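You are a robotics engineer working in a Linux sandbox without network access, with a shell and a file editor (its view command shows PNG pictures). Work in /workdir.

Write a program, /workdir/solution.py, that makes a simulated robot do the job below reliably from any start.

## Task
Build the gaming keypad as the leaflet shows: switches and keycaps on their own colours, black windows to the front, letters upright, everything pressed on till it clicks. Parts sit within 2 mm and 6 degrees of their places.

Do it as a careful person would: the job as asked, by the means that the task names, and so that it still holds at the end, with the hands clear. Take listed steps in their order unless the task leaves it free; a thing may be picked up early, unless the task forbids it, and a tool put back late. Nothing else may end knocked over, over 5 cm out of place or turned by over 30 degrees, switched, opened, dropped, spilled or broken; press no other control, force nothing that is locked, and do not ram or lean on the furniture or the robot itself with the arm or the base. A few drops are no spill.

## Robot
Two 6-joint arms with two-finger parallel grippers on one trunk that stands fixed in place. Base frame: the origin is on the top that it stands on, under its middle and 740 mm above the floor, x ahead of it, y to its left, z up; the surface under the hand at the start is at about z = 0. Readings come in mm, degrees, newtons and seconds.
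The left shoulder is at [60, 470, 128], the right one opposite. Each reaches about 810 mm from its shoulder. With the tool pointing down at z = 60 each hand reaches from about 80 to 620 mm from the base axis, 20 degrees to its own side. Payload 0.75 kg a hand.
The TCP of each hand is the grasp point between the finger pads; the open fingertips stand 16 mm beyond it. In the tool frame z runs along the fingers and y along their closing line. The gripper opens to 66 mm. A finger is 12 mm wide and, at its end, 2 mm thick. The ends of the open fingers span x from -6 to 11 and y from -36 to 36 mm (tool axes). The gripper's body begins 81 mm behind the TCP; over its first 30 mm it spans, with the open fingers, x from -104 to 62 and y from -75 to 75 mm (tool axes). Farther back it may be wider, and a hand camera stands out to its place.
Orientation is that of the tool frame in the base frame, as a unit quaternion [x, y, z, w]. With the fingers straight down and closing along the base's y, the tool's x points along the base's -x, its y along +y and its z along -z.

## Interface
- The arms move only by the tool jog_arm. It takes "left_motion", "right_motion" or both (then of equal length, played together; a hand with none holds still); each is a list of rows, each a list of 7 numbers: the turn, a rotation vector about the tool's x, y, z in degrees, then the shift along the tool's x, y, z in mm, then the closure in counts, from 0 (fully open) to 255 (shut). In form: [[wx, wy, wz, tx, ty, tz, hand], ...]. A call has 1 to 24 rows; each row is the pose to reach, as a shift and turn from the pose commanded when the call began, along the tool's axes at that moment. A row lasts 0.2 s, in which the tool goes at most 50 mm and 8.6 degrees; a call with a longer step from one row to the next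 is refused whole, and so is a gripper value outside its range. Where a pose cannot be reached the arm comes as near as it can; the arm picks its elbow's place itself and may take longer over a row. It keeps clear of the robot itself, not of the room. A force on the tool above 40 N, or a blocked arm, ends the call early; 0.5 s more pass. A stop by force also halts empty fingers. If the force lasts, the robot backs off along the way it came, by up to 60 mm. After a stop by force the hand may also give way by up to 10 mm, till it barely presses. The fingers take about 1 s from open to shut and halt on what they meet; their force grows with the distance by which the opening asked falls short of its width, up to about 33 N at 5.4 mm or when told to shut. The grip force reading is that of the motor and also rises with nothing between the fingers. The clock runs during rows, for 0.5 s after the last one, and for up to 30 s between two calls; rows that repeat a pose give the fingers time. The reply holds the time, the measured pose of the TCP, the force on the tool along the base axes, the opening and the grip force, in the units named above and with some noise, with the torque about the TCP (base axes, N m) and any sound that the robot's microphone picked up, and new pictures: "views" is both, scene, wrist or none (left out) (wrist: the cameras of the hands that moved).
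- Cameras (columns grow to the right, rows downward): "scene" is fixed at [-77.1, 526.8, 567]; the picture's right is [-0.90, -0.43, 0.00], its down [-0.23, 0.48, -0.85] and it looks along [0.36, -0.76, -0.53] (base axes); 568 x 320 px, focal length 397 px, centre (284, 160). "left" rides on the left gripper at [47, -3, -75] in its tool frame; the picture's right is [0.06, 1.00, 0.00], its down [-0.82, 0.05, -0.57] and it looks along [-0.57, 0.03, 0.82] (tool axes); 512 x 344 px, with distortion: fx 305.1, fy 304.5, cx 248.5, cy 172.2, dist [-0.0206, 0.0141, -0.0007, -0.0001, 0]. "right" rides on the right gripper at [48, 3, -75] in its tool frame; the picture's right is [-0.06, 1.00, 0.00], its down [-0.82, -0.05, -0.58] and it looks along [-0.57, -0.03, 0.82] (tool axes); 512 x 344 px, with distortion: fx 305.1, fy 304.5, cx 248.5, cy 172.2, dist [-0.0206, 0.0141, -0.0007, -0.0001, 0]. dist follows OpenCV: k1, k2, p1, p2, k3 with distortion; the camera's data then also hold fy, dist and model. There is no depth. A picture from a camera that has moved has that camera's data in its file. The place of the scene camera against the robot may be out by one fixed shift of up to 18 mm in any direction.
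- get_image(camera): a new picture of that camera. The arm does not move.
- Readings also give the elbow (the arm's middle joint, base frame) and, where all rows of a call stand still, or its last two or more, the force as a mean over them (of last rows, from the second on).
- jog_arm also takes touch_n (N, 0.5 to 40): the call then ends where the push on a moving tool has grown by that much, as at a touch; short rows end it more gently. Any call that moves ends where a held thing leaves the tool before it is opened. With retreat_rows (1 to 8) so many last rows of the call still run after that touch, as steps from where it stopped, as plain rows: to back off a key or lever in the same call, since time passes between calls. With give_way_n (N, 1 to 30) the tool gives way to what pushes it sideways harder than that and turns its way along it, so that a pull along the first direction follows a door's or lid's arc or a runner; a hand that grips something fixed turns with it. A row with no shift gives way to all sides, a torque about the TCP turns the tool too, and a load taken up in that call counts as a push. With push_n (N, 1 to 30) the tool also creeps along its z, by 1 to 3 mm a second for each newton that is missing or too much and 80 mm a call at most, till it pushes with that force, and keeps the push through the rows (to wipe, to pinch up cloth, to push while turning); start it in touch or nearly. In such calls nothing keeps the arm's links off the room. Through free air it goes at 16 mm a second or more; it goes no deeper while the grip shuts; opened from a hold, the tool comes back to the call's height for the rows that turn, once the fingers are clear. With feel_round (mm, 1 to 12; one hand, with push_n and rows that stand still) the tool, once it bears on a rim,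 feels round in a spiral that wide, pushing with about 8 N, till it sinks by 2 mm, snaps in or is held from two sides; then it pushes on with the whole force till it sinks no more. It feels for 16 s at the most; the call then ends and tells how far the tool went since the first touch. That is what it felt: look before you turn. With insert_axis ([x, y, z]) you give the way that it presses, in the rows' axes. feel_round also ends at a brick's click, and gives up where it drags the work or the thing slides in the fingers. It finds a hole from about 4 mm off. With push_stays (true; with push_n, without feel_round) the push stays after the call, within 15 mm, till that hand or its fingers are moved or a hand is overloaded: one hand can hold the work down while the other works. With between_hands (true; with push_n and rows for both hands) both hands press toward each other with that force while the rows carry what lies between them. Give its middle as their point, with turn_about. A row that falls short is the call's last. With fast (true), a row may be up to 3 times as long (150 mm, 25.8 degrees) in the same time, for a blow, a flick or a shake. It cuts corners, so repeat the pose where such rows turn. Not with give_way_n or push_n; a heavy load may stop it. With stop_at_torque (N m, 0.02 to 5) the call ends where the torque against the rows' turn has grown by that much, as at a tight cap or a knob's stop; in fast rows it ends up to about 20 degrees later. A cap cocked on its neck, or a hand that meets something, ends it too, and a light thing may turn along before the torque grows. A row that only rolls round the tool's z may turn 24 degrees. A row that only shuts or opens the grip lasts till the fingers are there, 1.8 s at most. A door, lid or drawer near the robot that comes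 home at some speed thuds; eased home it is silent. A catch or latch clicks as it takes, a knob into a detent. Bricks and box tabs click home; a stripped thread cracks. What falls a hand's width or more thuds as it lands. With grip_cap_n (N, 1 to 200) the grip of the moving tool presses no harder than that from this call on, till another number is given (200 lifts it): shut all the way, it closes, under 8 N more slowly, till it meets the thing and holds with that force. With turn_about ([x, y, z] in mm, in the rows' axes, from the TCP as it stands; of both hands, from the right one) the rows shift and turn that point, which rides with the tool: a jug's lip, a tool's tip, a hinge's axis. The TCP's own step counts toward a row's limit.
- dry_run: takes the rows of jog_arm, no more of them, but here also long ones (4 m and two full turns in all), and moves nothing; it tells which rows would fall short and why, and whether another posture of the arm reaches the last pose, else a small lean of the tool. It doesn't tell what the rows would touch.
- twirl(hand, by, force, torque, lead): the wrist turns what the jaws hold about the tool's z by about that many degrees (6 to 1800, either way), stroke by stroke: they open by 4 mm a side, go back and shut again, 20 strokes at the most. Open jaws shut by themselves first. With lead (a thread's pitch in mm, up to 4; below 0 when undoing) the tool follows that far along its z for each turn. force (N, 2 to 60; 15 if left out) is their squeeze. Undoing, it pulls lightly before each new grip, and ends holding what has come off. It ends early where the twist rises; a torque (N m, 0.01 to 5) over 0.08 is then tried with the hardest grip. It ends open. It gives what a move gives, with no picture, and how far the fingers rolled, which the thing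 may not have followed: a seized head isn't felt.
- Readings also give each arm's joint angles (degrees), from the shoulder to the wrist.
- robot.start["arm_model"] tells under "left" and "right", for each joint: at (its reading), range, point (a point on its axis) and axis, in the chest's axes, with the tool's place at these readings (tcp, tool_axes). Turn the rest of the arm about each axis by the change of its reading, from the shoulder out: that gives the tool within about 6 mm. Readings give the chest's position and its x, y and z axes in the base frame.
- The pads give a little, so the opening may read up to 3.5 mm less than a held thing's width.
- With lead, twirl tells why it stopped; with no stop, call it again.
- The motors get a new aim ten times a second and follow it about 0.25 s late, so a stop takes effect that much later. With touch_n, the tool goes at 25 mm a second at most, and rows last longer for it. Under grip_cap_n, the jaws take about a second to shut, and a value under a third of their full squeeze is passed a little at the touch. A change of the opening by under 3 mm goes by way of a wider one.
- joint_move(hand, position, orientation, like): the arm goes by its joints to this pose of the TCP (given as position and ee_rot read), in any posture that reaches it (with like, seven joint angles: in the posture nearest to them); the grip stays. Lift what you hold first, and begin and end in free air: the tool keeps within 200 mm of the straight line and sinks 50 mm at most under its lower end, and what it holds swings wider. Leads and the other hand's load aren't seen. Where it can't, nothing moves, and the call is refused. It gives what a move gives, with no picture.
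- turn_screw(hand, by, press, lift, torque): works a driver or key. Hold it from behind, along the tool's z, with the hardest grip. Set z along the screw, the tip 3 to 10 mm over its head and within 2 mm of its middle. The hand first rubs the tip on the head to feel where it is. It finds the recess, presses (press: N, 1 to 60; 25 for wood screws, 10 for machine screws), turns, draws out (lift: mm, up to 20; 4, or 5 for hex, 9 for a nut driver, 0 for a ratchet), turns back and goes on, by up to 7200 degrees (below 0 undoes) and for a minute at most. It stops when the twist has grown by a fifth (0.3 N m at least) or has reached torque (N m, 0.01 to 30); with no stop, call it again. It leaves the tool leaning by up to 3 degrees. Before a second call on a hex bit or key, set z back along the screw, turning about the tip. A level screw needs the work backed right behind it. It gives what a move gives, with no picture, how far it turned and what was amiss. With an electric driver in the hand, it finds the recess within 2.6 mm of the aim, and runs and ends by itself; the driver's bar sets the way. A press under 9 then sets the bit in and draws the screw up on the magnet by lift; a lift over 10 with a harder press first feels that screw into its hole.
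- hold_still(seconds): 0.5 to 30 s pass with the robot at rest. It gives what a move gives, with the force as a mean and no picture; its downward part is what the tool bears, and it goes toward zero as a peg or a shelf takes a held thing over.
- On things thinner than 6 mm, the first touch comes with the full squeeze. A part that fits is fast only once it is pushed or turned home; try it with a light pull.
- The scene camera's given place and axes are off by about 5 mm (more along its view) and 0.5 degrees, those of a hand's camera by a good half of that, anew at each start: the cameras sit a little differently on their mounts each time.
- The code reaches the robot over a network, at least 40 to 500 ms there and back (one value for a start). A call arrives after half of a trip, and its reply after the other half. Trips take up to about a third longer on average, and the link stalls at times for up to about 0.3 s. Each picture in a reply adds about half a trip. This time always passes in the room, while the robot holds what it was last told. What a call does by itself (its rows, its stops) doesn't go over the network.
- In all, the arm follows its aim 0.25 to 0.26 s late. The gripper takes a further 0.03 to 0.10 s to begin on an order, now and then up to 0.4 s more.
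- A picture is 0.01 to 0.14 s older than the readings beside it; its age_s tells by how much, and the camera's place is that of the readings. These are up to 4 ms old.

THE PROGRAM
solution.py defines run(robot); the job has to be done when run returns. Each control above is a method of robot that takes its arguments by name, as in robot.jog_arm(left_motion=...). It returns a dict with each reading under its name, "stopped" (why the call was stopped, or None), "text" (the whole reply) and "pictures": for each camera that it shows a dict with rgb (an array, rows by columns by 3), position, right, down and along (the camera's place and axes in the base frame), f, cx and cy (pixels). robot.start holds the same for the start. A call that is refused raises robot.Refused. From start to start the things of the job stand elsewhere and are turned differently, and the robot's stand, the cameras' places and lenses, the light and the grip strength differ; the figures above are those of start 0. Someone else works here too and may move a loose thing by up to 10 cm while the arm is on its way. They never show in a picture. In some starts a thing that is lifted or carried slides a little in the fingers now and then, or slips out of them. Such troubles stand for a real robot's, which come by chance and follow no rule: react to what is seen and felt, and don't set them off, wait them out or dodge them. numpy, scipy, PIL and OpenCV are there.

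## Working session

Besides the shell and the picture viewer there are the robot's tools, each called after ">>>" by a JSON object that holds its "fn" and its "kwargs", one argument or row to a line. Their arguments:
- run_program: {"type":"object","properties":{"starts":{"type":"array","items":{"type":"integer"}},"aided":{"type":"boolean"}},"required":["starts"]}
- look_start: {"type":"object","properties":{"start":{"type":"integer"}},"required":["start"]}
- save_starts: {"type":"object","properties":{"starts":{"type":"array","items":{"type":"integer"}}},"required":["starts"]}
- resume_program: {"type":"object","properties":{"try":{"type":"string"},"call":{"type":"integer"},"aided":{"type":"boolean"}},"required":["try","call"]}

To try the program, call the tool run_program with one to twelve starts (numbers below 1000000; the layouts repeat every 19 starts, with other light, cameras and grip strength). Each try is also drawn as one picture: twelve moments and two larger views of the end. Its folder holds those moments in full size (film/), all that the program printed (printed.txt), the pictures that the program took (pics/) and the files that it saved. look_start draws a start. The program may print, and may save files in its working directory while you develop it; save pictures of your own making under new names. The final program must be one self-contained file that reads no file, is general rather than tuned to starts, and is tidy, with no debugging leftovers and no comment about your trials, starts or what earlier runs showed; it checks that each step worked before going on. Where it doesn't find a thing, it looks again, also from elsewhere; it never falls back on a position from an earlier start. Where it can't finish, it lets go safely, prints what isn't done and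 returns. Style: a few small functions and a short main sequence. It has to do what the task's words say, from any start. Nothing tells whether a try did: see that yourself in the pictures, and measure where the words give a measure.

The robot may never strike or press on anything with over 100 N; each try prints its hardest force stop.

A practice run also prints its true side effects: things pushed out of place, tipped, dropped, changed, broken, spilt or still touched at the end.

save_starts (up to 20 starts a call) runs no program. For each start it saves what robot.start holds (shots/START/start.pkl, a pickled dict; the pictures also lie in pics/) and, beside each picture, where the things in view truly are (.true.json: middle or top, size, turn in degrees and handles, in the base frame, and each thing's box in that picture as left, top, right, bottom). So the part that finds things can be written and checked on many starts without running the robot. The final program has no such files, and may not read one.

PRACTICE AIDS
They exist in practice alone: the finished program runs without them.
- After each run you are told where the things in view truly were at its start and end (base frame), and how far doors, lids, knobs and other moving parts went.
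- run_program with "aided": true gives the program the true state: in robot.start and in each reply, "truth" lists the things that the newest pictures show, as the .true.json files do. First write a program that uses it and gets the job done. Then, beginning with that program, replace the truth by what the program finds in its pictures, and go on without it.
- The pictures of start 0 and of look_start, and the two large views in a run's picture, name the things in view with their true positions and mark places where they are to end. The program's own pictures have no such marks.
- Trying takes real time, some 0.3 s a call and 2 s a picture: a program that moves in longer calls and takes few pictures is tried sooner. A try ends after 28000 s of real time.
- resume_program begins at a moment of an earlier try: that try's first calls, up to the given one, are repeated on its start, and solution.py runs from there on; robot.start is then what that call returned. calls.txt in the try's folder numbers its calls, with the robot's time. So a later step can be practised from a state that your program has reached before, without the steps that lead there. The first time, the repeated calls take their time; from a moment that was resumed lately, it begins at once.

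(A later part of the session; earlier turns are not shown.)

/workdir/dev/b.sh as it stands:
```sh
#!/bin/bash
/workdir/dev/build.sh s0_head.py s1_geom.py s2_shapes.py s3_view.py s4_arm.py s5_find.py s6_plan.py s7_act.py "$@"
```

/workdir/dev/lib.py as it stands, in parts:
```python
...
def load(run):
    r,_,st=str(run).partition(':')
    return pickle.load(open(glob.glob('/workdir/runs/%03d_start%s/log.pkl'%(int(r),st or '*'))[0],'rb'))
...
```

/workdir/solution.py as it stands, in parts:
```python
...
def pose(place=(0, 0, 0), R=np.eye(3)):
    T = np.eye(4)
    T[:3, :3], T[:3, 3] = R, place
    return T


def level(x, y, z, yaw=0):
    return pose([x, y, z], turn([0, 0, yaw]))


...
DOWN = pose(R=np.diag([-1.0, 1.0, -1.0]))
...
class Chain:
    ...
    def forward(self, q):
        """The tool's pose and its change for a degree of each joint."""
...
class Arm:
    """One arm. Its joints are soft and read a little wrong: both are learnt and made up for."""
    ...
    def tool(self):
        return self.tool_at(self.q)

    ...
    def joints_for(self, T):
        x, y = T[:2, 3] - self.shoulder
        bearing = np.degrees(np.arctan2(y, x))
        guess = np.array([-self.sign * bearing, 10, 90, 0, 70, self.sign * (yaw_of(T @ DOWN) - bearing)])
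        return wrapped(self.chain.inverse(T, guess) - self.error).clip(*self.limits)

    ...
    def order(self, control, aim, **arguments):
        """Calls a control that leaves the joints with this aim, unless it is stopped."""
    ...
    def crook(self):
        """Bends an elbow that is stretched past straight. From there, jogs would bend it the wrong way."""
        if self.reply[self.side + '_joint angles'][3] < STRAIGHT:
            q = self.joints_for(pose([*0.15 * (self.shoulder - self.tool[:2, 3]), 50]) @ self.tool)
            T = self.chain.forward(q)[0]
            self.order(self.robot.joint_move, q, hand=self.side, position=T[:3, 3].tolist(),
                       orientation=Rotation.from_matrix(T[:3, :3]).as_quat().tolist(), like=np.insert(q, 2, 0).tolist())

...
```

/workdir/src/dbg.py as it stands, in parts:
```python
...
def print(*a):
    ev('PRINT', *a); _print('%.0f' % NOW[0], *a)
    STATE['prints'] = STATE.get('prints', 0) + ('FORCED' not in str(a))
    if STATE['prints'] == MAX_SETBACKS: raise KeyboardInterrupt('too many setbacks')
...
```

```bash
cd /workdir; cat src/s0_head.py src/s1_geom.py src/s4_arm.py
```

```text
"""Builds the gaming keypad: switches, keycaps, top frame and volume knob, in the leaflet's order.

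Poses are 4 x 4 matrices in the base frame (mm, degrees). A part's own axes have x along the
row of keys (red to knob), y to the back and z up.
"""
from contextlib import suppress
from functools import cached_property
from itertools import islice, product
from typing import NamedTuple

import cv2
import numpy as np
from scipy.optimize import least_squares
from scipy.spatial import cKDTree
from scipy.spatial.transform import Rotation


# ---------------------------------------------------------------- poses

def turn(vector):
    return cv2.Rodrigues(np.radians(np.asarray(vector, float)))[0]


def turn_of(R):
    return np.degrees(cv2.Rodrigues(R)[0].ravel())


def pose(place=(0, 0, 0), R=np.eye(3)):
    T = np.eye(4)
    T[:3, :3], T[:3, 3] = R, place
    return T


def level(x, y, z, yaw=0):
    return pose([x, y, z], turn([0, 0, yaw]))


def inv(T):
    return pose(-T[:3, :3].T @ T[:3, 3], T[:3, :3].T)


def carry(T, points):
    return np.asarray(points, float) @ T[:3, :3].T + T[:3, 3]


def moved(T, step):
    """T shifted by step[:3] and turned about its own origin by step[3:], both in base axes."""
    return pose(T[:3, 3] + step[:3], turn(step[3:]) @ T[:3, :3])


def offset(A, B):
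    """The step that takes B to A."""
    return np.concatenate([A[:3, 3] - B[:3, 3], turn_of(A[:3, :3] @ B[:3, :3].T)])


def raised(T, height):
    return pose([0, 0, height]) @ T


def yaw_of(T):
    return np.degrees(np.arctan2(T[1, 0] - T[0, 1], T[0, 0] + T[1, 1]))


def tilt_of(T):
    return np.degrees(np.arccos(np.clip(T[2, 2], -1, 1)))


def levelled(T):
    return level(*T[:3, 3], yaw_of(T))


def apart(A, B):
    return np.linalg.norm(A[:2, 3] - B[:2, 3])


def wrapped(angle):
    return (angle + 180) % 360 - 180


def ramp(x, low, high):
    return np.clip((x - low) / (high - low), 0, 1)


DOWN = pose(R=np.diag([-1.0, 1.0, -1.0]))


# ---------------------------------------------------------------- the arms

JOINTS = [0, 1, 3, 4, 5, 6]
LEADS = np.array([[-0.25, -1.5, -0.65, -0.25, -0.25, -0.4],    # aim minus angle of each joint, on its way down
                  [0.25, 0.1, 0.2, 0.25, 0.25, 0.4]])          # and on its way up
STIFFNESS = np.array([3000, 3700, 3700, 1500, 1500, 800])      # N mm per degree
MOUNTS = {'left': pose([47.5, -2.85, -75.1], turn([-28.11, -26.44, 83.62])),
          'right': pose([47.5, 2.85, -75.2], turn([-26.89, -28.51, 90.21]))}
TRUNK = np.vstack([np.linspace([0, 0, 0], [0, 0, 400], 40), at_height(disc(60), 25), at_height(disc(36), 62)])
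PLINTH = np.vstack([at_height(disc(196, sides=60), z) for z in (20, 41, 62)])
MAX_REACH = 560
STRAIGHT = 12    # the elbow's angle at full stretch


class Setback(Exception):
    """A step did not go as planned."""


def fingertips(tool, width):
    return carry(tool, [[x, y * width / 2, 16] for x in (-3, 9) for y in (-1, 1)])


def body_room(tool, points):
    """How far the gripper's body and camera stay clear of these points."""
    x, y, z = carry(inv(tool), points).T
    gaps = np.array([np.abs(x + 21) - 83, np.abs(y) - 75, z + 70])
    return (np.linalg.norm(gaps.clip(0), axis=0) + gaps.max(0).clip(None, 0)).min()


def finger_room(tool, width, points):
    """How far the fingers, open to this width, and the gap between them stay clear of these points."""
    x, y, z = carry(inv(tool), points).T
    back = 17 - z
    return np.max([np.abs(x - 3) - 6 - 0.3 * back, np.abs(y) - width / 2 - 2 - 0.45 * back, -back], axis=0).min()


def among(tool, others):
    """Whether a pose of the tool is much the same as one of these, or on the way down to it."""
    return any((np.abs(offset(inv(other) @ tool, pose())) < [12, 12, 60, 10, 10, 10]).all() for other in others)


class Chain:
    """The kinematics of an arm."""

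    def __init__(self, start, side):
        model, chest = start['arm_model'][side], np.round(start['chest position'])
        self.at, self.range = np.array(model['at'])[JOINTS], np.array(model['range'])[JOINTS]
        self.points, self.axes = np.array(model['point'])[JOINTS] + chest, np.array(model['axis'])[JOINTS]
        self.axes /= np.linalg.norm(self.axes, axis=1)[:, None]
        self.home = pose(model['tcp'] + chest, Rotation.from_matrix(np.array(model['tool_axes']).T).as_matrix())

    def forward(self, q):
        """The tool's pose and its change for a degree of each joint."""
        T, points, axes = np.eye(4), [], []
        for point, axis, angle in zip(self.points, self.axes, q - self.at):
            points.append(carry(T, point))
            axes.append(T[:3, :3] @ axis)
            R = turn(axis * angle)
            T = T @ pose(point - R @ point, R)
        T = T @ self.home
        return T, np.c_[np.radians(np.cross(axes, T[:3, 3] - points)), axes].T

    def inverse(self, T, q):
        for _ in range(40):
            reached, J = self.forward(q)
            miss = offset(T, reached)
            if np.abs(miss).max() < 1e-3:
                break
            step = np.linalg.solve(J.T @ J + 1e-4 * np.eye(6), J.T @ miss)
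            q = q + step * min(1, 20 / np.abs(step).max())
        return q


class Arm:
    """One arm. Its joints are soft and read a little wrong: both are learnt and made up for."""

    def __init__(self, robot, side):
        self.robot, self.side, self.sign = robot, side, 1 if side == 'left' else -1
        self.chain, self.mount, self.gains = Chain(robot.start, side), MOUNTS[side], 1
        self.shoulder, self.limits = self.chain.points[0, :2], (self.chain.range + [4, -4]).T
        self.limits[0, 2] = STRAIGHT + 8
        self.body, self.missed, self.barred = np.vstack([TRUNK, PLINTH + [*self.shoulder, 0]]), [], []
        self.error, self.leads = np.zeros(6), LEADS.copy()
        self.closure, self.clicked, self.parked, self.other = 0, False, False, None
        self.load, self.held = None, pose()
        self.read(robot.start)
        self.aim = self.q

    def read(self, reply):
        self.reply, self.width = reply, reply[self.side + '_width']
        T = pose(reply[self.side + '_position'], Rotation.from_quat(reply[self.side + '_ee_rot']).as_matrix())
        self.q = self.chain.inverse(T, np.array(reply[self.side + '_joint angles'])[JOINTS])
        self.listen(reply)

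    def listen(self, reply):
        """A part snaps on, and may pop off again."""
        heard = str(reply.get('heard'))
        self.clicked = (self.clicked or 'snap' in heard) and 'pop' not in heard

    def tool_at(self, q):
        return self.chain.forward(q + self.error)[0]

    @property
    def tool(self):
        return self.tool_at(self.q)

    @property
    def carried(self):
        return self.tool @ self.held

    @property
    def borne(self):
        """The force with which something holds the tool up."""
        return self.reply[self.side + '_wrist_force'][2]

    def distance(self, points):
        return np.linalg.norm(points[..., :2] - self.shoulder, axis=-1)

    def joints_for(self, T):
        x, y = T[:2, 3] - self.shoulder
        bearing = np.degrees(np.arctan2(y, x))
        guess = np.array([-self.sign * bearing, 10, 90, 0, 70, self.sign * (yaw_of(T @ DOWN) - bearing)])
        return wrapped(self.chain.inverse(T, guess) - self.error).clip(*self.limits)

    def reaches(self, T, slack=0):
        """Whether the tool can be at T, clear of the robot, with the elbow bent and no joint near its stop."""
        if (not 170 < self.distance(T[:3, 3]) < MAX_REACH + 30 + slack or body_room(T, self.body) < 24 - slack
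                or among(T, self.barred)):
            return False
        q = self.joints_for(T)
        spare = np.r_[q - self.chain.range[:, 0], self.chain.range[:, 1] - q, q[2] - 24, q[4] - 6].min()
        return bool(np.abs(offset(T, self.tool_at(q))).max() < 0.1 and spare > 7 - slack)

    def lead(self, q, way):
        """How far each joint's aim has to be ahead for its sag and, going up (way 1) or down (-1), its friction."""
        down, up = self.leads - [[0, 0.0036 * (self.distance(self.tool_at(q)[:3, 3]) - 450), 0, 0, 0, 0], [0] * 6]
        return (up + down) / 2 + way * (up - down) / 2

    def order(self, control, aim, **arguments):
        """Calls a control that leaves the joints with this aim, unless it is stopped."""
        try:
            self.read(control(**arguments))
        except self.robot.Refused as why:
            raise Setback(why) from why
        self.aim = self.q if self.reply['stopped'] else aim
        if self.reply['stopped']:
            raise Setback(self.reply['stopped'])
        if self.load and self.width < 4:
            raise Setback('it has slipped out of the fingers')

    def play(self, aims, pace=None):
        """Aims the joints at these angles, with as many rows between them as it takes to keep to pace (mm a row)."""
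        rows = []
        for last, aim in zip([self.aim, *aims], aims):
            speeds = np.array([self.chain.forward(q)[1] @ (aim - last) for q in np.linspace(last, aim, 5)])
            count = np.linalg.norm(speeds.reshape(5, 2, 3), axis=2).max(0) / [pace or 40, 7.8]
            rows += list(np.linspace(last, aim, int(count.max()) + 2)[1:])
        for first in range(0, len(rows), 24):
            origin, batch = inv(self.chain.forward(self.aim)[0]), rows[first:first + 24]
            steps = [origin @ self.chain.forward(aim)[0] for aim in batch]
            motion = [[*turn_of(T[:3, :3]).tolist(), *T[:3, 3].tolist(), self.closure] for T in steps]
            self.order(self.robot.jog_arm, batch[-1], **{self.side + '_motion': motion})

    def crook(self):
        """Bends an elbow that is stretched past straight. From there, jogs would bend it the wrong way."""
        if self.reply[self.side + '_joint angles'][3] < STRAIGHT:
            q = self.joints_for(pose([*0.15 * (self.shoulder - self.tool[:2, 3]), 50]) @ self.tool)
            T = self.chain.forward(q)[0]
            self.order(self.robot.joint_move, q, hand=self.side, position=T[:3, 3].tolist(),
                       orientation=Rotation.from_matrix(T[:3, :3]).as_quat().tolist(), like=np.insert(q, 2, 0).tolist())

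    def follow(self, stops, pace, learn=0.4):
        """Takes the joints through these angles, and learns from how far they fall short."""
        aims, q, way = [], self.q, np.zeros(6)
        for stop in stops:
            way, q = np.where(np.abs(stop - q) > 0.08, np.sign(stop - q), way), stop
            aims.append(q + self.lead(q, way))
        last = aims[-2] if len(aims) > 1 else self.aim
        share = min(1, 1.2 * pace / (np.linalg.norm(offset(self.tool_at(last), self.tool_at(aims[-1]))) + 1e-6))
        self.play(aims[:-1] + [aims[-1] + (last - aims[-1]) * share * left for left in (0.7, 0.25, 0, 0)], pace)
        short, goal = q - self.q, self.tool_at(q)
        if 'out of reach' in self.reply['text'] and np.linalg.norm(offset(goal, self.tool)[:3]) > 5:
            self.aim = self.q + self.lead(self.q, 0)
            (self.barred if apart(goal, self.tool) < 60 or among(goal, self.missed) else self.missed).append(goal)
            raise Setback(f'the {self.side} arm cannot get there')
        if learn and np.abs(short).max() > 2.5:
            self.aim = self.q + self.lead(self.q, way)
        elif self.borne < 8:
            self.leads += learn * short.clip(-0.6, 0.6) * [way < 0, way > 0]
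            middle, band = self.leads.mean(0), (self.leads[1] - self.leads[0]) / (LEADS[1] - LEADS[0])
            self.leads = middle + (LEADS - LEADS.mean(0)) * band.clip(0.3, 2)

    def go(self, *goals, pace=15, learn=0):
        self.follow([self.joints_for(T) for T in goals], pace, learn)

    def lowest(self, q):
        """How far down the fingers and their load come at these joint angles."""
        tool = self.tool_at(q)
        corners = carry(tool @ self.held, SHAPES[self.load].corners) if self.load else tool[:3, 3]
        return np.vstack([corners, fingertips(tool, self.width)])[:, 2].min()

    def travel(self, goal, height, pace=40):
        """Takes the tool to a far pose: up till all of it clears this height, wide of the trunk, and down again."""
        self.crook()
        ends = [self.tool, goal]
        if apart(*ends) < 25 and np.abs(offset(*ends)[3:]).max() < 20:
            return self.follow([self.joints_for(goal)], min(pace, 20))
        rises = np.array([max(0, height + 22 - T[2, 3]) for T in ends])
        swings = [max(0, 150 - T[0, 3]) * (abs(T[1, 3]) < 170) / self.distance(T[:3, 3]) for T in ends]
        for _ in range(3):
            first, last = (self.joints_for(raised(T, rise)) for T, rise in zip(ends, rises))
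            stops = [first, *(q - np.degrees([swing, 0, 0, 0, 0, 0]) for q, swing in zip((first, last), swings)), last]
            rises = rises + max(0, height - min(map(self.lowest, np.vstack(np.linspace(stops[:-1], stops[1:], 9)))))
        stops.append(self.joints_for(goal))
        self.follow([q for q, last in zip(stops, [self.q, *stops]) if np.abs(q - last).max() > 0.01], pace)

    def creep(self, goal, within):
        """Comes down on a pose slowly and from one side, so that friction acts the same way each time."""
        axis = -goal[:3, 2]
        above, aside = (self.joints_for(pose(axis * rise) @ goal) for rise in (12, 22))
        for attempt in range(4):
            start = [self.joints_for(pose(axis * 12) @ self.tool)] * int(axis @ offset(self.tool, goal)[:3] < 10)
            self.follow([*start, aside + [0.5, 0, 0, 0.7, 0, 1], above, self.joints_for(goal)], 7, 0.75)
            miss = np.abs(carry(inv(goal), self.tool[:3, 3])) / within
            if miss.max() < 1 + 0.25 * attempt or self.borne > 8:
                break

    def touch_down(self, most):
        """Goes on down in small steps till the tool is lightly borne. Returns whether it is."""
        free = self.borne
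        for _ in range(most // 2):
            self.play([self.aim + self.joints_for(raised(self.tool, -2)) - self.q] * 2)
            if self.borne > free + 4.5:
                return True
        return False

    def bear(self, force):
        """Pushes along the fingers with this force (N) from where the tool is."""
        T, J = self.chain.forward(self.q + self.error)
        torques = np.degrees(J[:3].T @ T[:3, 2] * force)
        self.play([self.q + self.lead(self.q, 0) + torques / STIFFNESS], 3 if force else 8)

    def rise(self, height):
        """Goes straight up till the fingers and their load clear this height."""
        self.crook()
        if self.lowest(self.q) < height - 5:
            self.go(raised(self.tool, height + 5 - self.lowest(self.q)), pace=25)

    def back_off(self, distance):
        self.go(self.tool @ pose([0, 0, -distance]), pace=12)

    def set_opening(self, width):
        self.closure = int(np.clip(255 * (1 - width / 66), 0, 255))

    def grip(self, width):
        self.set_opening(width)
        self.play([self.aim])

    def park(self):
        if not self.parked:
            self.travel(level(230, 330 * self.sign, 200, -40 * self.sign) @ DOWN, 130)
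            self.parked = True

    def set_out(self, goal, height):
        """Travels, with open fingers if they are empty, the other arm being out of the way."""
        self.other.park()
        self.parked = False
        if apart(self.tool, goal) > 25:
            self.rise(height)
        self.set_opening(0 if self.load else 66)
        self.travel(goal, height)

    def shoot(self):
        reply = self.robot.get_image(camera=self.side)
        self.listen(reply)
        return reply['pictures'][self.side], self.q, self.width

    def view(self, shot):
        picture, q, width = shot
        tool = self.tool_at(q)
        return View(picture, tool @ self.mount, [(hand_shape(width), tool)], self.gains)

    def look(self):
        return self.view(self.shoot())
```

```bash
cd /workdir; cat src/s6_plan.py; cat src/dbg.py
```

```text
# ---------------------------------------------------------------- planning

LEANS = (-42, 30)    # how far the hand may lean before its body nears the table
CHANCE = np.random.default_rng(0)


class Grasp(NamedTuple):
    cost: float
    arm: Arm
    part: np.ndarray
    tool: np.ndarray
    opening: float
    direct: bool    # whether it needs no new grip on the way


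def lean_of(T):
    """By how much a pose is turned from upright about its own y."""
    return np.degrees(np.arctan2(-T[2, 0], T[2, 2]))


def leant(lean):
    return pose(R=turn([0, lean, 0]))


def hold_for(name, spin, lean=0, along=0):
    """The tool's pose in the axes of a thing that it grips."""
    kind = kind_of(name)
    return level(along, 0, kind.middle, spin) @ leant(lean) @ pose([3, 0, 16 + kind.tip - kind.middle]) @ DOWN


def middle_of(name, T):
    return carry(T, [0, 0, kind_of(name).middle])


def span_of(name, hold):
    """How wide a thing is between the fingers."""
    return np.ptp(carry(inv(hold), SHAPES[name].corners)[:, 1])


def bite_of(name, hold):
    """How wide it is where the fingers' ends overlap it."""
    x, y, z = carry(inv(hold), SHAPES[name].points).T
    within = y[(z < 14.5) & (np.abs(x - 3) < 8)]
    return np.ptp(within) if len(within) else 0


def slant_of(name, hold):
    """By how much its span differs from that across its flats. Held on a slant, it may turn as the fingers shut."""
    return abs(span_of(name, hold) - span_of(name, pose()))


def stands_free(bench, T, tool, opening):
    """Whether a small part stands upright on a floor that the open fingers will also come down on."""
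    own, *tips = over_board(bench.board, np.vstack([T[:3, 3], fingertips(tool, opening)]))
    return (max(tilt_of(T), tilt_of(tool @ DOWN)) < 1 and bench.floor(T[:3, 3]) <= 6
            and (own > 9 and max(tips) > 3 or max(tips) < -3))


def strain(arms, *points):
    """How hard it is for the better of these arms to reach all of these points."""
    reach = np.min([np.max(np.broadcast_arrays(*map(arm.distance, points)), axis=0) for arm in arms], axis=0)
    return np.interp(reach, [480, MAX_REACH, MAX_REACH + 20, 900], [0, 12, 100, 200])


def sits_well(name, hold):
    """Whether a part that is held like this can be pressed on, with the fingers clear of its neighbours."""
    kind, misses = kind_of(name), [offset(hold, hold_for(name, spin)) for spin in (0, 180)]
    return any((np.abs(miss) < [5, 4, 4, 8, 12, 12]).all() and kind.seat + kind.tip + miss[2] > 0.2 for miss in misses)


def drawbacks(arms, bench, name, places, yaw, obstacles):
    """For each of these places, how poorly a thing would stand there and how hard it would be to go on."""
    half, overhang, gap = (10, -4, 14) if name in SMALL else (CASE / 2, 6, 5)
    spin = level(0, 0, 0, yaw)
    points = places[:, None] + carry(spin, at_height(np.mgrid[-1:1:11j, -1:1:5j].reshape(2, -1).T * half, 0))
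    within = over_board(bench.board, points)
    others = np.vstack([obstacles, carry(bench.board, RESTS)])
    room = cKDTree(others[:, :2]).query(points[..., :2], distance_upper_bound=40)[0].min(1)
    cost = (600 * ramp(np.maximum(within.min(1) + overhang, -within.max(1) - gap), 2, -2)
            + np.interp(room, [6, 15, 35], [900, 60, 0]) + np.interp(places[:, 0], [104, 108, 120], [600, 30, 0]))
    if name != 'case':
        seat = (bench.last['case'] @ seat_of(name))[:3, 3]
        return cost + strain(arms, places, seat) + 0.1 * np.linalg.norm(places - bench.last[name][:3, 3], axis=1)
    for part in ORDER[len(bench.built):]:
        seats = places + carry(spin, seat_of(part)[:3, 3])
        cost += strain(arms, seats, *[bench.last[part][:3, 3]] if part in bench.last else [])
    return cost + 0.1 * abs(wrapped(yaw + 90))


def resting_places(arms, bench, name):
    """Poses in which a thing may be stood, with their costs, the best first."""
    places = at_height(np.mgrid[100:330:5, -300:301:10].reshape(2, -1).T, 0)
    places[:, 2] = 6.0 * (over_board(bench.board, places) > 0) - bench.shape(name).corners[:, 2].min()
    yaws = yaw_of(bench.board) + np.array([0, 180, 90, -90])
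    obstacles = bench.obstacles(name)
    costs = np.array([drawbacks(arms, bench, name, places, yaw, obstacles) + 3 * k for k, yaw in enumerate(yaws)])
    for k, j in zip(*np.unravel_index(np.argsort(costs, axis=None), costs.shape)):
        yield costs[k, j], level(*places[j], yaws[k])


def well_placed(arms, bench):
    """Whether the case stands flat and about as handy for both arms as it can."""
    T = bench.places['case']
    if bench.site is None or apart(T, bench.site) > 6 or np.abs(offset(T, bench.site)[3:]).max() > 4:
        least, bench.site = next(resting_places(arms, bench, 'case'))
        cost = drawbacks(arms, bench, 'case', T[None, :3, 3], yaw_of(T), bench.obstacles('case', *ORDER))[0]
        if tilt_of(T) > 5 or cost > least + 50:
            return False
        bench.site = level(*T[:2, 3], bench.floor(T[:3, 3], 'case') - bench.keypad.corners[:, 2].min(), yaw_of(T))
    return True


def square_holds(bench, name):
    """The ways to put the fingers flat on a thing's sides: a cost, the thing's pose and the hold."""
    T = bench.places[name]
    poses = [levelled(T) if name in SMALL and tilt_of(T) < 12 else T]
    if name == 'knob':
        first = np.degrees(np.arctan2(T[2, 1], T[2, 0])) if tilt_of(T) >= 12 else -yaw_of(T)
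        poses = [poses[0] @ level(0, 0, 0, first + spin) for spin in range(0, 360, 15)]
    spins = range(0, 360, 90 if name in SMALL and name != 'knob' else 180)
    alongs = {'frame': {0: 0, -30: 30, 30: 30, -50: 50, 50: 50}, 'case': {0: 0, -15: 40, 15: 40, -30: 120, 30: 120}}
    for T, spin, (along, toll) in product(poses, spins, alongs.get(name, {0: 0}).items()):
        F = T @ level(0, 0, 0, spin)
        bests = LEANS if abs(lean_of(F)) > 150 else [np.clip(lean_of(F), *LEANS)]
        for best in bests if abs(F[2, 1]) < 0.6 else []:
            for lean in np.unique(np.clip(best + np.arange(-50, 51, 25), *LEANS)):
                cost = 100 * abs(F[2, 1]) + 2 * abs(lean - best) + max(lean, 0) + toll
                yield cost, T, hold_for(name, spin, lean - lean_of(F), along)


def rough_holds(bench, name):
    """The same for fingers that close level across a small part, however it lies."""
    T = bench.places[name]
    for yaw, lean, depth in product(range(0, 360, 15), (0, -20, -40, 25), (11, 7, 3) if name in SMALL else ()):
        hold = inv(T) @ level(*middle_of(name, T), yaw) @ leant(lean) @ pose([3, 0, 16 - depth]) @ DOWN
        yield 175 - 5 * depth + 8 * slant_of(name, hold) + 1.5 * abs(lean), T, hold


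def fit_fingers(bench, name, T, hold, others):
    """Suits a hold to the floor and the neighbours. Returns a cost, the tool's pose and the opening."""
    corners, span, options = carry(T, bench.shape(name).corners), span_of(name, hold), []
    floors = bench.floor(corners, name)
    gap = (corners[:, 2] - floors).min() if floors.max() <= 6 else 0
    for play in (18, 12, 7):
        tips = fingertips(T @ hold, span + play)
        rise = max(0, (bench.floor(tips, name) + gap + 1.2 - tips[:, 2]).max())
        room = finger_room(raised(T @ hold, rise), span + play, others)
        options.append((np.interp(room, [-6, 0, 4], [500, 130, 0]) + 3 * rise ** 2 + 18 - play, rise, span + play))
    cost, rise, opening = min(options)
    tool = raised(T @ hold, rise)
    cost += np.interp(body_room(tool, others), [-30, 0, 15], [400, 100, 0]) + 500 * (bite_of(name, inv(T) @ tool) < 10)
    return cost, tool, opening


def alike(arm, tool, grasp):
    return grasp is not None and arm is grasp.arm and bool((np.abs(offset(tool, grasp.tool)) < 16).all())


def choose_grasp(arms, bench, name, whim, begun=None):
    """The best way to take hold of a thing, with a liking for one that is begun.

    With whim, chance has a say in a new one, so that what has failed is not repeated.
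    """
    others, best = np.vstack([bench.obstacles(name), carry(bench.board, RIM)]), None
    others = others[np.linalg.norm(others - bench.places[name][:3, 3], axis=1) < 300]
    liking, whim = (0, whim) if begun is None else (60 + 3 * whim, 0)
    holds = [(cost + whim * CHANCE.normal(), T, hold)
             for cost, T, hold in (*square_holds(bench, name), *rough_holds(bench, name))]
    for cost, T, hold in sorted(holds, key=lambda one: one[0]):
        if best and cost - liking > best.cost:
            break
        tightness, tool, opening = fit_fingers(bench, name, T, hold, others)
        goal = (bench.site if name == 'case' else bench.places['case'] @ seat_of(name)) @ hold
        for arm in arms:
            same = alike(arm, tool, begun)
            if arm.reaches(tool, 4 * same):
                direct = (name == 'case' or sits_well(name, inv(T) @ tool)) and arm.reaches(goal, 2 * same)
                onward = strain([arm], tool[:3, 3], goal[:3, 3]) if direct else 130 + strain([arm], tool[:3, 3])
                way = min(np.abs(arm.joints_for(tool) - arm.q).max(), 100)
                total = cost + tightness + onward + 0.15 * way - liking * same
                if not best or total < best.cost:
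                    best = Grasp(total, arm, T, tool, opening, direct)
    if not best:
        bench.doubt(name)
        raise Setback(f'no hand can reach the {name}')
    return best


def can_be_righted(arms, T, others):
    """Whether a part will fall upright, or else a hand that leans over toward its top can get at it."""
    tool = level(*T[:3, 3], np.degrees(np.arctan2(-T[1, 2], -T[0, 2]))) @ leant(LEANS[0]) @ pose([0, 0, 16]) @ DOWN
    return tilt_of(T) < 40 or body_room(tool, others) > 10 and any(arm.reaches(tool, -4) for arm in arms)


def standing(arm, bench, T, share):
    """The tool's pose that stands its load at T, with this share of the lean that the hand can give to right it."""
    hand, corners = T @ inv(arm.held) @ DOWN, bench.shape(arm.load).corners
    yaw, lean = np.degrees(np.arctan2(-hand[0, 1], hand[1, 1])), np.clip(lean_of(hand), *LEANS)
    tool = level(0, 0, 0, yaw) @ leant(share * lean) @ DOWN
    lowest = np.vstack([carry(tool @ arm.held, corners), fingertips(tool, arm.width)])[:, 2].min()
    shift = T[:3, 3] - middle_of(arm.load, tool @ arm.held)
    return pose([*shift[:2], carry(T, corners)[:, 2].min() - lowest]) @ tool


def choose_shelf(arms, bench, arm):
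    """The tool's pose in which an arm stands its load on a free spot: upright, or so that it can be righted next."""
    others, least, best = bench.obstacles(arm.load), np.inf, None
    for cost, T in resting_places(arms, bench, arm.load):
        if cost >= least:
            break
        for share, toll in ((1, 0), (0, 150)) if arm.load in SMALL else ((1, 0),):
            tool = standing(arm, bench, T, share)
            if cost + toll < least and arm.reaches(tool) and body_room(tool, others) > 10:
                total = cost + toll + 300 * (not can_be_righted(arms, tool @ arm.held, others))
                least, best = (total, tool) if total < least else (least, best)
    if best is None:
        raise Setback(f'there is no free spot for the {arm.load}')
    return best


def lookouts(arms, bench, name, searches=1):
    """Arms and poses from which to look for a thing: round its last place first, then all over the table."""
    last = bench.last.get(name, bench.board)[:2, 3]
    grid = sorted(np.mgrid[70:331:130, -325:326:130].reshape(2, -1).T, key=lambda point: np.linalg.norm(point - last))
    rounds = [([last] * 3, 150), (grid, 150), ([last] * 3 + grid, 110)]
    for count, (points, height) in enumerate(rounds * searches):
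        for k, point in enumerate(points):
            for yaw in np.roll([0, 180, 90, -90], -k - count):
                T = level(*point, height, yaw) @ pose([-0.4 * height, 0, 0]) @ DOWN
                arm = min(arms, key=lambda arm: arm.distance(T[:3, 3]))
                if arm.reaches(T) and body_room(T, carry(bench.board, LEAFLET)) > 15:
                    yield arm, T
                    break




# ---- development hooks
import pickle, time, traceback, zlib
np.set_printoptions(precision=1, suppress=True, linewidth=220)
LOG, SHOTS, EVENTS, NOW, STATE = [], [], [], [0.0], {}
def ev(*a):
    EVENTS.append('%6.1f ' % NOW[0] + ' '.join(str(x) for x in a))
def pp(T): return '[%.1f %.1f %.1f y%.1f t%.1f]' % (*T[:3, 3], yaw_of(T), tilt_of(T))
def nm(shape): return next((n for n, s in SHAPES.items() if s is shape), 'keypad')
def wrap(owner, name, after=None, before=None):
    f = getattr(owner, name) if owner else globals()[name]
    def g(*a, **k):
        if before: before(*a, **k)
        out = f(*a, **k)
        if after: after(out, *a, **k)
        return out
    setattr(owner, name, g) if owner else globals().__setitem__(name, g)
def _read(out, self, reply):
    NOW[0] = reply['t']
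    if NOW[0] > MAX_T: raise KeyboardInterrupt('too long')
    LOG.append(dict(side=self.side, q=self.q, leads=self.leads.copy(), r={k: v for k, v in reply.items() if k not in ('pictures', 'arm_model', 'text', 'truth')}))
    if reply.get('stopped') or reply.get('heard'): ev('!', self.side, reply.get('stopped'), reply.get('heard'))
    if 'out of reach' in reply.get('text', ''): ev('!', reply['text'][reply['text'].index('out of reach'):][:150].split('\n')[0])
wrap(Arm, 'read', _read)
wrap(Arm, 'play', lambda out, self, *a: LOG[-1].update(aim=self.aim))
def _shoot(out, self):
    b = STATE.get('bench')
    SHOTS.append(dict(side=self.side, shot=out, t=NOW[0], call=len(LOG) - 2 + len(SHOTS) + 1, load=self.load, held=self.held.copy(), tool=self.tool, mount=self.mount, gains=self.gains, fits=[],
                      bench=b and dict(board=b.board, places=dict(b.places), last=dict(b.last), built=list(b.built), merits=dict(b.merits))))
    ev('#%d' % (len(SHOTS) - 1), 'call', SHOTS[-1]['call'], self.side, pp(self.tool @ DOWN), 'w', self.width)
wrap(Arm, 'shoot', _shoot)
def _view(out, self, shot):
    s = next(s for s in SHOTS if s['shot'] is shot); s.update(tool=self.tool_at(shot[1]), mount=self.mount, gains=self.gains); out.log = s['fits']
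wrap(Arm, 'view', _view)
DEPTH = [0]; View.log = []
_best = View.best
def best(self, shape, guesses, *a, **k):
    s = _best(self, shape, guesses, *a, **k)
    if not DEPTH[0] and s.count:
        self.log.append((nm(shape), tuple(s)))
        ev('    fit', nm(shape), pp(s.pose), '%.2f/%d' % (s.score, s.count), offset(s.pose, guesses[-1]) if len(guesses) == 1 else '')
    return s
View.best = best
def _recog(fn, label):
    f = globals()[fn]
    def g(view, *a):
        DEPTH[0] += 1; s = f(view, *a); DEPTH[0] -= 1
        name = label or a[0]
        if s.trust > 0.66 and not DEPTH[0]:
            view.log.append((name, tuple(s)))
            if STATE.get('bench'): ev('    ' + fn, name, pp(s.pose), 'trust %.2f score %.2f' % (s.trust, s.score))
        return s
    globals()[fn] = g
_recog('find_key', None); _recog('find_knob', 'knob'); _recog('best_spin', None)
wrap(None, 'feel_floor', lambda o, arm, tool, floor: ev('  felt', o is not None, 'floor', floor, 'calls', len(LOG) - STATE['n'], 'tips %.1f' % fingertips(arm.tool, arm.width)[:, 2].min(), LOG[-2]['r'][arm.side + '_wrist_force']), lambda *a: STATE.update(n=len(LOG)))
wrap(None, 'take', lambda o, arm, bench, *a: ev('    took', min((offset(inv(arm.held), hold_for(arm.load, s)) for s in (0, 180)), key=lambda v: abs(v[3:]).max())))
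def _home(arm):
    if arm.clicked and arm.load and HOME:
        b = STATE['bench']; keep = b.places.get('case'), arm.held
        try: ev('  home'); sight_seat(arm, b, 12)
        except Setback as why: ev('  home', why)
        b.put('case', keep[0], 2); arm.held = keep[1]; arm.clicked = True
HOME, MAX_SETBACKS, MAX_T = False, 14, 2200
wrap(None, 'let_go', None, _home)
wrap(None, 'set_down', None, lambda arms, bench, arm: setattr(arm, 'clicked', False))
def _bear(b, arms, height):
    STATE['bench'] = b
    ev('board', pp(b.board), [a.error for a in arms])
    for n, T in b.places.items(): ev('   ', n, pp(T), '%.2f' % b.merits[n])
wrap(None, 'survey', _bear)
wrap(None, 'choose_grasp', lambda g, arms, bench, name, *a: ev('grasp', name, g.arm.side, pp(g.tool @ DOWN), 'cost %.0f open %.0f' % (g.cost, g.opening)))
wrap(None, 'choose_shelf', lambda T, arms, bench, arm: ev('shelf', arm.load, pp(T @ arm.held)))
wrap(None, 'mount', None, lambda arms, bench, name: ev('=====', name))
wrap(None, 'see_load', lambda o, arm, bench, view: ev('    held', min((offset(inv(arm.held), hold_for(arm.load, s)) for s in (0, 180)), key=lambda v: abs(v[3:]).max())))
wrap(None, 'sight_seat', lambda o, arm, bench, reach: ev('    rel', offset(inv(bench.places['case']) @ arm.carried, seat_of(arm.load))))
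wrap(Arm, 'creep', lambda o, self, goal, within: ev('  creep', carry(inv(goal), self.tool[:3, 3]), 'calls', len(LOG) - STATE['n']), lambda *a: STATE.update(n=len(LOG)))
wrap(Arm, 'bear', lambda o, self, f: ev('  bear', f, self.reply[self.side + '_wrist_force'], offset(inv(STATE['bench'].last['case']) @ self.carried, seat_of(self.load))[:3] if self.load in ORDER else ''))
wrap(Arm, 'grip', lambda o, self, w: ev('  grip %.1f' % w, self.width))
def _conf(o, arms, bench, arm, name):
    v = arm.view(SHOTS[-1]['shot']); DEPTH[0] += 1; T = see_keypad(v, bench, bench.keypad, 20).pose; DEPTH[0] -= 1
    k = ORDER.index(name)
    ss = [(n, v.fit(SHAPES[n], T @ seat_of(n), (0.5, 0.5, 0.5, 1, 1, 1), reaches=(3, 2))) for n in ORDER[k:k + 2]]
    ev('  confirm', *['%s %.2f/%d' % (n, s.score, s.count) for n, s in ss])
wrap(None, 'confirm', _conf)
DROPS, DICE = {}, np.random.default_rng()
def _drop(o, arm, bench, reach):
    name = arm.load
    if DROP and name not in DROPS and len(bench.built) >= DROP_FROM:
        DROPS[name] = 1
        if DICE.random() > DROP: return
        small = name in SMALL; s = 1 if small else 0.25; mid = pose([0, 0, kind_of(name).middle])
        if DICE.random() < 0.45:
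            T = over_seat(arm, bench, kind_of(name).clear + DICE.uniform(4, 22)) @ arm.held @ mid
            step = np.r_[DICE.normal(0, 2.5, 2), 0, DICE.uniform(-14, 14) * s, DICE.uniform(-14, 14) * s, DICE.uniform(-15, 15) * s]
        else:
            T = over_seat(arm, bench, 0) @ arm.held @ mid
            to = (bench.last[name][:2, 3] - T[:2, 3]) * DICE.uniform(0.05, 0.8)
            step = np.r_[to + DICE.normal(0, 6, 2), DICE.uniform(52, 70) - T[2, 3], DICE.uniform(-22, 22) * s, DICE.uniform(-22, 22) * s, DICE.uniform(-40, 40) * s]
            arm.go(raised(arm.tool, 15))
        arm.go(moved(T, step) @ inv(arm.held @ mid))
        ev('drop at', pp(arm.carried))
        bench.last[name], arm.load = arm.carried, None
        arm.grip(min(66, arm.width + 14))
        raise Setback('FORCED DROP')
DROP, DROP_FROM = 0, 0
wrap(None, 'sight_seat', _drop)
_print = print
def print(*a):
    ev('PRINT', *a); _print('%.0f' % NOW[0], *a)
    STATE['prints'] = STATE.get('prints', 0) + ('FORCED' not in str(a))
    if STATE['prints'] == MAX_SETBACKS: raise KeyboardInterrupt('too many setbacks')
_run = run
def run(robot):
    t0 = time.process_time()
    try:
        _run(robot)
    except BaseException:
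        _print(traceback.format_exc()[-200:])
    finally:
        _print('t %.0f cpu %.0f shots %d calls %d' % (NOW[0], time.process_time() - t0, len(SHOTS), len(LOG)))
        open('events.txt', 'w').write('\n'.join(EVENTS) + '\n')
        pickle.dump(dict(log=LOG, shots=SHOTS, start={k: v for k, v in robot.start.items() if k != 'pictures'}), open('log.pkl', 'wb'))
```

```bash
cd /workdir; cat src/s7_act.py
```

```text
# ---------------------------------------------------------------- the steps

FIRM = (2, 0.4, 0.03, 0.03, 0.03, 1)    # how far a load may be from where it was, along and about the tool's axes
SLIDING = (1.5, 0.4, 1, 1, 2.5, 1)
FLAT = (3, 3, 0.03, 0.03, 0.03, 3)      # the same for a thing on a floor that has been felt, in base axes


def survey(arms, height):
    """Looks the table over with both hands' cameras. Returns what lies where."""
    shots = {arm: [] for arm in arms}
    for arm, (inner, outer) in zip(arms, [(90, 280), (-10, -200)]):
        for x, y, yaw in ((160, inner, 0), (160, outer, 0), (290, outer, 180), (290, inner, 180)):
            arm.set_out(level(x, y, height, yaw) @ DOWN, 130)
            shots[arm].append(arm.shoot())
        arm.mount = find_mount(arm, shots[arm])
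        arm.gains = arm.gains * white_balance([arm.view(shot) for shot in shots[arm]])
    bench = Bench(find_board(shots))
    for arm in arms:
        for shot in shots[arm]:
            bench.observe(arm.view(shot))
    for name in ('case', *ORDER):
        with suppress(Setback):
            locate(arms, bench, name)
    return bench


def get_bearings(arms):
    for height in (190, 230, 165, 210):
        try:
            return survey(arms, height)
        except (Setback, ValueError) as why:
            print('looking round:', why)


def locate(arms, bench, name, searches=1):
    """Looks for a thing until its place is known. Returns whether it is."""
    for arm, T in lookouts(arms, bench, name, searches):
        if name in bench.places:
            break
        arm.set_out(T, 85)
        bench.observe(arm.look(), name)
    return name in bench.places


def approach(arms, bench, name, whim):
    """Brings a hand over a thing and makes sure of it from close by. Returns how to grip it."""
    grasp = choose_grasp(arms, bench, name, whim)
    for _ in range(4):
        grasp.arm.set_out(grasp.tool @ pose([0, 0, -32 if name in SMALL else -55]), bench.travel_height())
        bench.forget(name)
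        bench.observe(grasp.arm.look(), name, wary=False)
        if name not in bench.places:
            bench.doubt(name)
            raise Setback(f'the {name} is not where it was seen')
        begun, grasp = grasp, choose_grasp(arms, bench, name, whim, grasp)
        if alike(grasp.arm, grasp.tool, begun):
            return grasp
    raise Setback(f'the {name} looks different each time')


def feel_floor(arm, tool, floor):
    """Touches down with the open fingertips. Returns the height of the floor as this arm has it, or None."""
    low = raised(tool, floor - fingertips(tool, arm.width)[:, 2].min())
    arm.go(raised(low, 14), raised(low, 4), pace=7)
    touched = arm.touch_down(16)
    arm.bear(2)
    felt = arm.lowest(arm.q)
    return felt if touched and abs(felt - floor) < 4.5 else None


def pick_up(arms, bench, name, whim):
    """Grips a thing and lifts it. Returns the arm, and whether the thing can go straight on to its seat."""
    _, arm, T, tool, opening, direct = approach(arms, bench, name, whim)
    hold, felt = inv(T) @ tool, None
    arm.grip(opening)
    if name in SMALL and stands_free(bench, T, tool, opening):
        felt = feel_floor(arm, tool, bench.floor(T[:3, 3]))
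    else:
        arm.creep(tool, (2, 2, 2))
    if felt is not None:
        T = level(*T[:2, 3], felt - SHAPES[name].corners[:, 2].min(), yaw_of(T))
    view = arm.look()
    T, score, *_ = view.best(bench.shape(name), [T], 20, (3, 3, 1, 0.5, 0.5, 2) if felt is None else FLAT)
    if score < 0.35:
        bench.doubt(name)
        raise Setback(f'the {name} is not between the fingers')
    if (np.abs(carry(inv(T @ hold), arm.tool[:3, 3])) > [1.8, 1.8, 1.2]).any():
        arm.creep(T @ hold, (1.5, 1.5, 0.8))
    if name in SMALL and name != 'knob':
        T = T @ level(0, 0, 0, 90 * round(yaw_of(inv(T) @ best_spin(view, name, T).pose) / 90))
    ready = take(arm, bench, name, T, opening) and direct and (felt is not None or name == 'frame')
    return arm, ready and sits_well(name, inv(arm.held))


def take(arm, bench, name, T, opening):
    """Shuts the fingers on a thing that stands at T and lifts it. Returns whether it is seen how it sits in them."""
    arm.bear(0)
    arm.grip(0)
    hold, width = inv(T) @ arm.tool, arm.width
    if not (7 if name in SMALL else 0.7 * CASE[1]) < width < span_of(name, hold) + 2.5:
        arm.grip(opening)
        bench.doubt(name)
        raise Setback(f'the fingers closed to {width} mm and do not hold the {name}')
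    T = pose(-arm.tool[:3, 1] * middle_of(name, inv(hold))[1]) @ T
    sight = arm.look().best(bench.shape(name), [T], 12, FIRM if name in SMALL else SLIDING, axes=arm.tool[:3, :3])
    arm.load, arm.held = name, inv(arm.tool) @ (sight.pose if sight.score > 0.35 else T)
    bench.last[name] = bench.forget(name)
    arm.go(raised(arm.tool, 25), pace=12)
    return sight.score > 0.35


def see_load(arm, bench, view):
    """Finds how the load sits in the fingers. Its depth and lean stay as they were felt, unless it has slid."""
    for spread in (FIRM, SLIDING)[arm.load not in SMALL:]:
        sight = view.best(bench.shape(arm.load), [arm.carried], 16, spread, axes=arm.tool[:3, :3])
        if sight.score > 0.4 and np.linalg.norm(offset(sight.pose, arm.carried)[:3]) < 0.8:
            break
    if sight.score < 0.3:
        raise Setback(f'the {arm.load} is not seen in the fingers')
    arm.held = inv(arm.tool) @ sight.pose


def see_keypad(view, bench, shape, reach):
    """Finds the keypad, which stands level near where it was."""
    T = levelled(bench.places['case'])
    return view.best(shape, [raised(T, bench.site[2, 3] - T[2, 3])], reach, (4, 4, 2, 0.7, 0.7, 2))


def sight_seat(arm, bench, reach):
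    """Finds the load and the keypad in one picture."""
    view = arm.look()
    see_load(arm, bench, view)
    view.cover.insert(0, (SHAPES[arm.load], arm.carried))
    sight = see_keypad(view, bench, bench.keypad, reach)
    if sight.score < 0.3 or sight.count < 60:
        bench.forget('case')
        raise Setback('the case is not where it was')
    bench.put('case', sight.pose, 2)


def over_seat(arm, bench, height, shift=0):
    """The tool's pose that has the load this high over its seat."""
    return bench.places['case'] @ pose([shift, 0, height]) @ seat_of(arm.load) @ inv(arm.held)


def line_up(arm, bench, shift):
    """Brings the load just over its seat, to a fraction of a millimetre."""
    clear = kind_of(arm.load).clear
    for attempt in range(5):
        if not sits_well(arm.load, inv(arm.held)):
            raise Setback(f'the {arm.load} sits badly in the fingers')
        arm.creep(over_seat(arm, bench, clear, shift), (0.45, 0.45, 1.5))
        sight_seat(arm, bench, 8)
        miss = offset(bench.places['case'] @ pose([shift, 0, clear]) @ seat_of(arm.load), arm.carried)
        if np.hypot(*miss[:2]) < 0.6 + 0.1 * attempt and np.abs(miss[3:]).max() < 2 + 0.3 * attempt:
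            return clear - miss[2]
    raise Setback(f'the {arm.load} does not line up')


def press_on(arm, bench):
    """Presses the load on to its seat until it clicks, and lets go."""
    name = arm.load
    arm.travel(over_seat(arm, bench, kind_of(name).clear + 22), bench.travel_height(), 25)
    sight_seat(arm, bench, 30)
    for attempt, shift in enumerate((0, 0, 1, -1)):
        height = line_up(arm, bench, shift)
        arm.clicked = False
        arm.go(pose(bench.places['case'][:3, 2] * (1.5 - height)) @ arm.tool, pace=2.5)
        for force in (5, 9, 14):
            if not arm.clicked:
                arm.bear(force + 2.5 * attempt)
        arm.bear(2)
        if not arm.clicked:
            arm.back_off(height + 3)
        if arm.clicked:
            bench.last[name] = arm.carried
            let_go(arm)
            if not arm.clicked:
                raise Setback(f'the {name} has come off again')
            return
    raise Setback(f'the {name} does not click')


def confirm(arms, bench, arm, name):
    """Counts a part as built once a picture shows it on its seat: from where the hand is, or from elsewhere."""
    keypad = keypad_shape([*bench.built, name])
    for arm, T in [(arm, None), *islice(lookouts(arms, bench, name), 3)]:
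        if T is not None:
            arm.set_out(T, 85)
        view = arm.look()
        seat = see_keypad(view, bench, keypad, 20).pose @ seat_of(name)
        if view.fit(SHAPES[name], seat, (0.5, 0.5, 0.5, 1, 1, 1), reaches=(3, 2)).score > 0.25:
            return bench.add(name)
    raise Setback(f'the {name} does not show on its seat')


def let_go(arm):
    arm.load = None
    arm.grip(arm.width + 11)
    arm.back_off(30)


def set_down(arms, bench, arm):
    """Stands the load on a free spot."""
    name = arm.load
    bench.last[name] = arm.carried
    if name != 'case':
        with suppress(Setback):
            locate(arms, bench, 'case')
    tool = choose_shelf(arms, bench, arm)
    arm.travel(raised(tool, 14), bench.travel_height(), 25)
    arm.go(raised(tool, -5), pace=3)
    arm.bear(0)
    bench.put(name, arm.carried)
    if tilt_of(arm.carried) > 12:
        bench.forget(name)
    let_go(arm)


def recover(arms, bench, arm):
    """Leaves a hand empty and clear of all things."""
    for _ in range(3):
        try:
            if arm.load and arm.width < 4:
                bench.last[arm.load], arm.load = arm.carried, None
            arm.rise(bench.travel_height())
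            return arm.load and set_down(arms, bench, arm)
        except Setback as why:
            print('clearing the hand:', why)
    if arm.load:
        with suppress(Setback):
            arm.touch_down(150)
            let_go(arm)


def mount(arms, bench, name):
    """Puts one part on the keypad, by way of whatever it takes. Returns whether it is on."""
    setbacks = 0
    for attempt in range(20):
        try:
            if not (locate(arms, bench, 'case', 2) and locate(arms, bench, name, 2)):
                print(f'{name}: it is nowhere to be seen, or the case is not')
                break
            whim = 15 * max(0, setbacks - 1, attempt - 6)
            arm, ready = pick_up(arms, bench, name if well_placed(arms, bench) else 'case', whim)
            if ready:
                press_on(arm, bench)
                confirm(arms, bench, arm, name)
                return True
            set_down(arms, bench, arm)
        except (Setback, ValueError) as why:
            print(f'{name}: {why}')
            setbacks += 1
            for arm in arms:
                recover(arms, bench, arm)
    return False


def run(robot):
    left, right = arms = Arm(robot, 'left'), Arm(robot, 'right')
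    left.other, right.other = right, left
    bench, missing = get_bearings(arms), list(ORDER)
    while bench and missing and mount(arms, bench, missing[0]):
        del missing[0]
    for arm in arms:
        with suppress(Setback):
            arm.park()
    print('not done: ' + ', '.join(missing) if missing else 'the keypad is built')
```

```bash
cd /workdir; ls runs | tail -15; cat runs/030_start209/calls.txt | cut -c1-330 | head -14; cat runs/030_start209/events.txt | head -20
```

```text
028_start214
028_start215
028_start216
030_start208
030_start209
030_start211
030_start217
030_start218
030_start219
030_start220
030_start221
030_start222
030_start223
030_start224
030_start225
1 2.3 s jog_arm
2 4.1 s joint_move
3 5.1 s joint_move
4 8.5 s jog_arm
5 10.3 s joint_move
6 12.1 s jog_arm
7 12.3 s get_image
8 14.8 s jog_arm
9 14.9 s get_image
10 20.6 s jog_arm
11 21.7 s jog_arm
12 21.8 s get_image
13 24.3 s jog_arm
14 24.5 s get_image
   8.5 ! left stopped in row 11 (left hand): the arm was blocked; the commanded pose is now the measured one None
   8.5 PRINT looking round: stopped in row 11 (left hand): the arm was blocked; the commanded pose is now the measured one
  12.1 #0 call 7 left [159.1 90.0 227.6 y-0.1 t0.5] w 66.3
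  14.8 #1 call 9 left [161.0 279.3 229.6 y-0.1 t0.5] w 66.3
  21.7 #2 call 12 left [289.2 279.6 226.8 y179.9 t0.6] w 66.3
  24.3 #3 call 14 left [290.6 91.9 224.2 y-179.8 t0.7] w 66.3
```

```bash
cd /workdir; python3 - <<'E'
import pickle, numpy as np
np.set_printoptions(precision=1, suppress=True, linewidth=200)
L=pickle.load(open('runs/030_start209/log.pkl','rb'))
for e in L['log'][:12]:
    r=e['r']; s=e['side']
    print(r['t'], s, r[s+'_position'], r[s+'_joint angles'], r.get(s+'_elbow'), r.get('stopped'), e['q'])
m=L['start']['arm_model']['left']
print(m['range'], m['at'])
E
```

```text
0.0 left [288.5, -8.8, 207.0] [64.5, 53.3, 0.0, 7.4, 0.0, 121.4, 64.0] [180.0, 221.9, 258.4] None [ 64.5  53.1   7.9   0.1 121.2  64. ]
0.0 right [335.1, -342.9, 323.6] [24.8, -7.4, 0.0, 79.9, 0.0, 108.6, 24.7] [76.7, -462.4, 433.5] None [ 24.8  -7.3  79.8   0.  108.7  24.6]
2.3 right [230.9, -330.6, 200.9] [39.3, -26.7, 0.0, 120.9, -0.1, 84.9, -0.7] [-3.2, -523.3, 425.2] None [ 39.3 -26.8 121.   -0.1  84.9  -0.7]
4.1 left [281.5, 5.5, 234.9] [64.5, 52.8, 0.0, 2.1, 0.0, 126.7, 64.0] [177.1, 222.5, 263.2] None [ 64.5  52.8   2.1   0.  126.8  64.1]
5.1 left [281.5, 5.5, 235.2] [64.5, 52.7, 0.0, 2.1, 0.0, 126.7, 64.0] [177.1, 222.5, 263.2] None [ 64.5  52.6   2.5   0.  126.6  64.1]
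8.5 left [227.8, -16.3, 235.0] [71.1, 52.8, 0.0, 2.0, -0.3, 126.8, 70.7] [147.4, 210.0, 262.9] stopped in row 11 (left hand): the arm was blocked; the commanded pose is now the measured one [ 71.1  53.    1.5  -0.3 127.   70.6]
10.3 left [202.8, 53.6, 268.7] [71.2, 21.5, 0.0, 52.5, -0.3, 110.0, 70.8] [112.1, 310.2, 384.0] None [ 71.2  21.5  52.4  -0.2 109.9  70.8]
12.1 left [159.1, 90.0, 227.6] [75.3, 6.7, 0.0, 81.7, 0.2, 92.0, 75.2] [83.1, 380.9, 419.3] None [75.3  6.8 81.6  0.3 92.  75.1]
14.8 left [161.0, 279.3, 229.6] [62.4, -27.3, 0.0, 115.9, -0.3, 91.3, 62.2] [19.3, 542.5, 420.6] None [ 62.5 -27.3 115.9  -0.4  91.2  62.3]
20.6 left [285.3, 279.2, 226.6] [40.3, -11.7, 0.0, 103.2, 0.0, 89.1, -135.1] [57.2, 471.4, 432.9] None [  40.2  -11.7  103.2    0.    89.1 -135.1]
21.7 left [289.2, 279.6, 226.8] [39.7, -11.2, 0.0, 102.6, -0.1, 89.2, -140.4] [61.8, 468.5, 433.2] None [  39.8  -11.2  102.6   -0.1   89.2 -140.4]
24.3 left [290.6, 91.9, 224.2] [58.6, 17.4, 0.0, 67.4, -0.1, 95.9, -121.2] [134.4, 345.9, 396.3] None [  58.6   17.4   67.4   -0.    95.9 -121.2]
[[-175.0, 175.0], [-104.0, 70.0], [0.0, 0.0], [2.0, 178.0], [-175.0, 175.0], [-105.0, 126.0], [-175.0, 175.0]] [64.49, 53.26, 0.0, 7.43, 0.05, 121.35, 64.02]
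```

```bash
cd /workdir; cat > src/x7.py <<'E'

def run(robot):
    arm = Arm(robot, 'left')
    def show(tag):
        r = arm.reply
        print(tag, r['t'], r['left_position'], r['left_joint angles'], r['stopped'], r['text'].split('\n')[0][:300])
    q = arm.joints_for(pose([*0.15 * (arm.shoulder - arm.tool[:2, 3]), 50]) @ arm.tool)
    print(q.round(1), arm.chain.forward(q)[0][:3, 3].round(1))
    arm.crook(); show('a'); print(arm.reply['text'][:600])
    q = arm.joints_for(level(230, 330, 200, -40) @ DOWN)
    T = arm.chain.forward(q)[0]
    arm.order(robot.joint_move, q, hand='left', position=T[:3, 3].tolist(), orientation=Rotation.from_matrix(T[:3, :3]).as_quat().tolist(), like=np.insert(q, 2, 0).tolist())
    show('b'); print(q.round(1))
E
dev/b.sh x7.py; tail -3 solution.py | cut -c1-100
```

```text
built
    T = arm.chain.forward(q)[0]
    arm.order(robot.joint_move, q, hand='left', position=T[:3, 3].tolist(), orientation=Rotation.fro
    show('b'); print(q.round(1))
```

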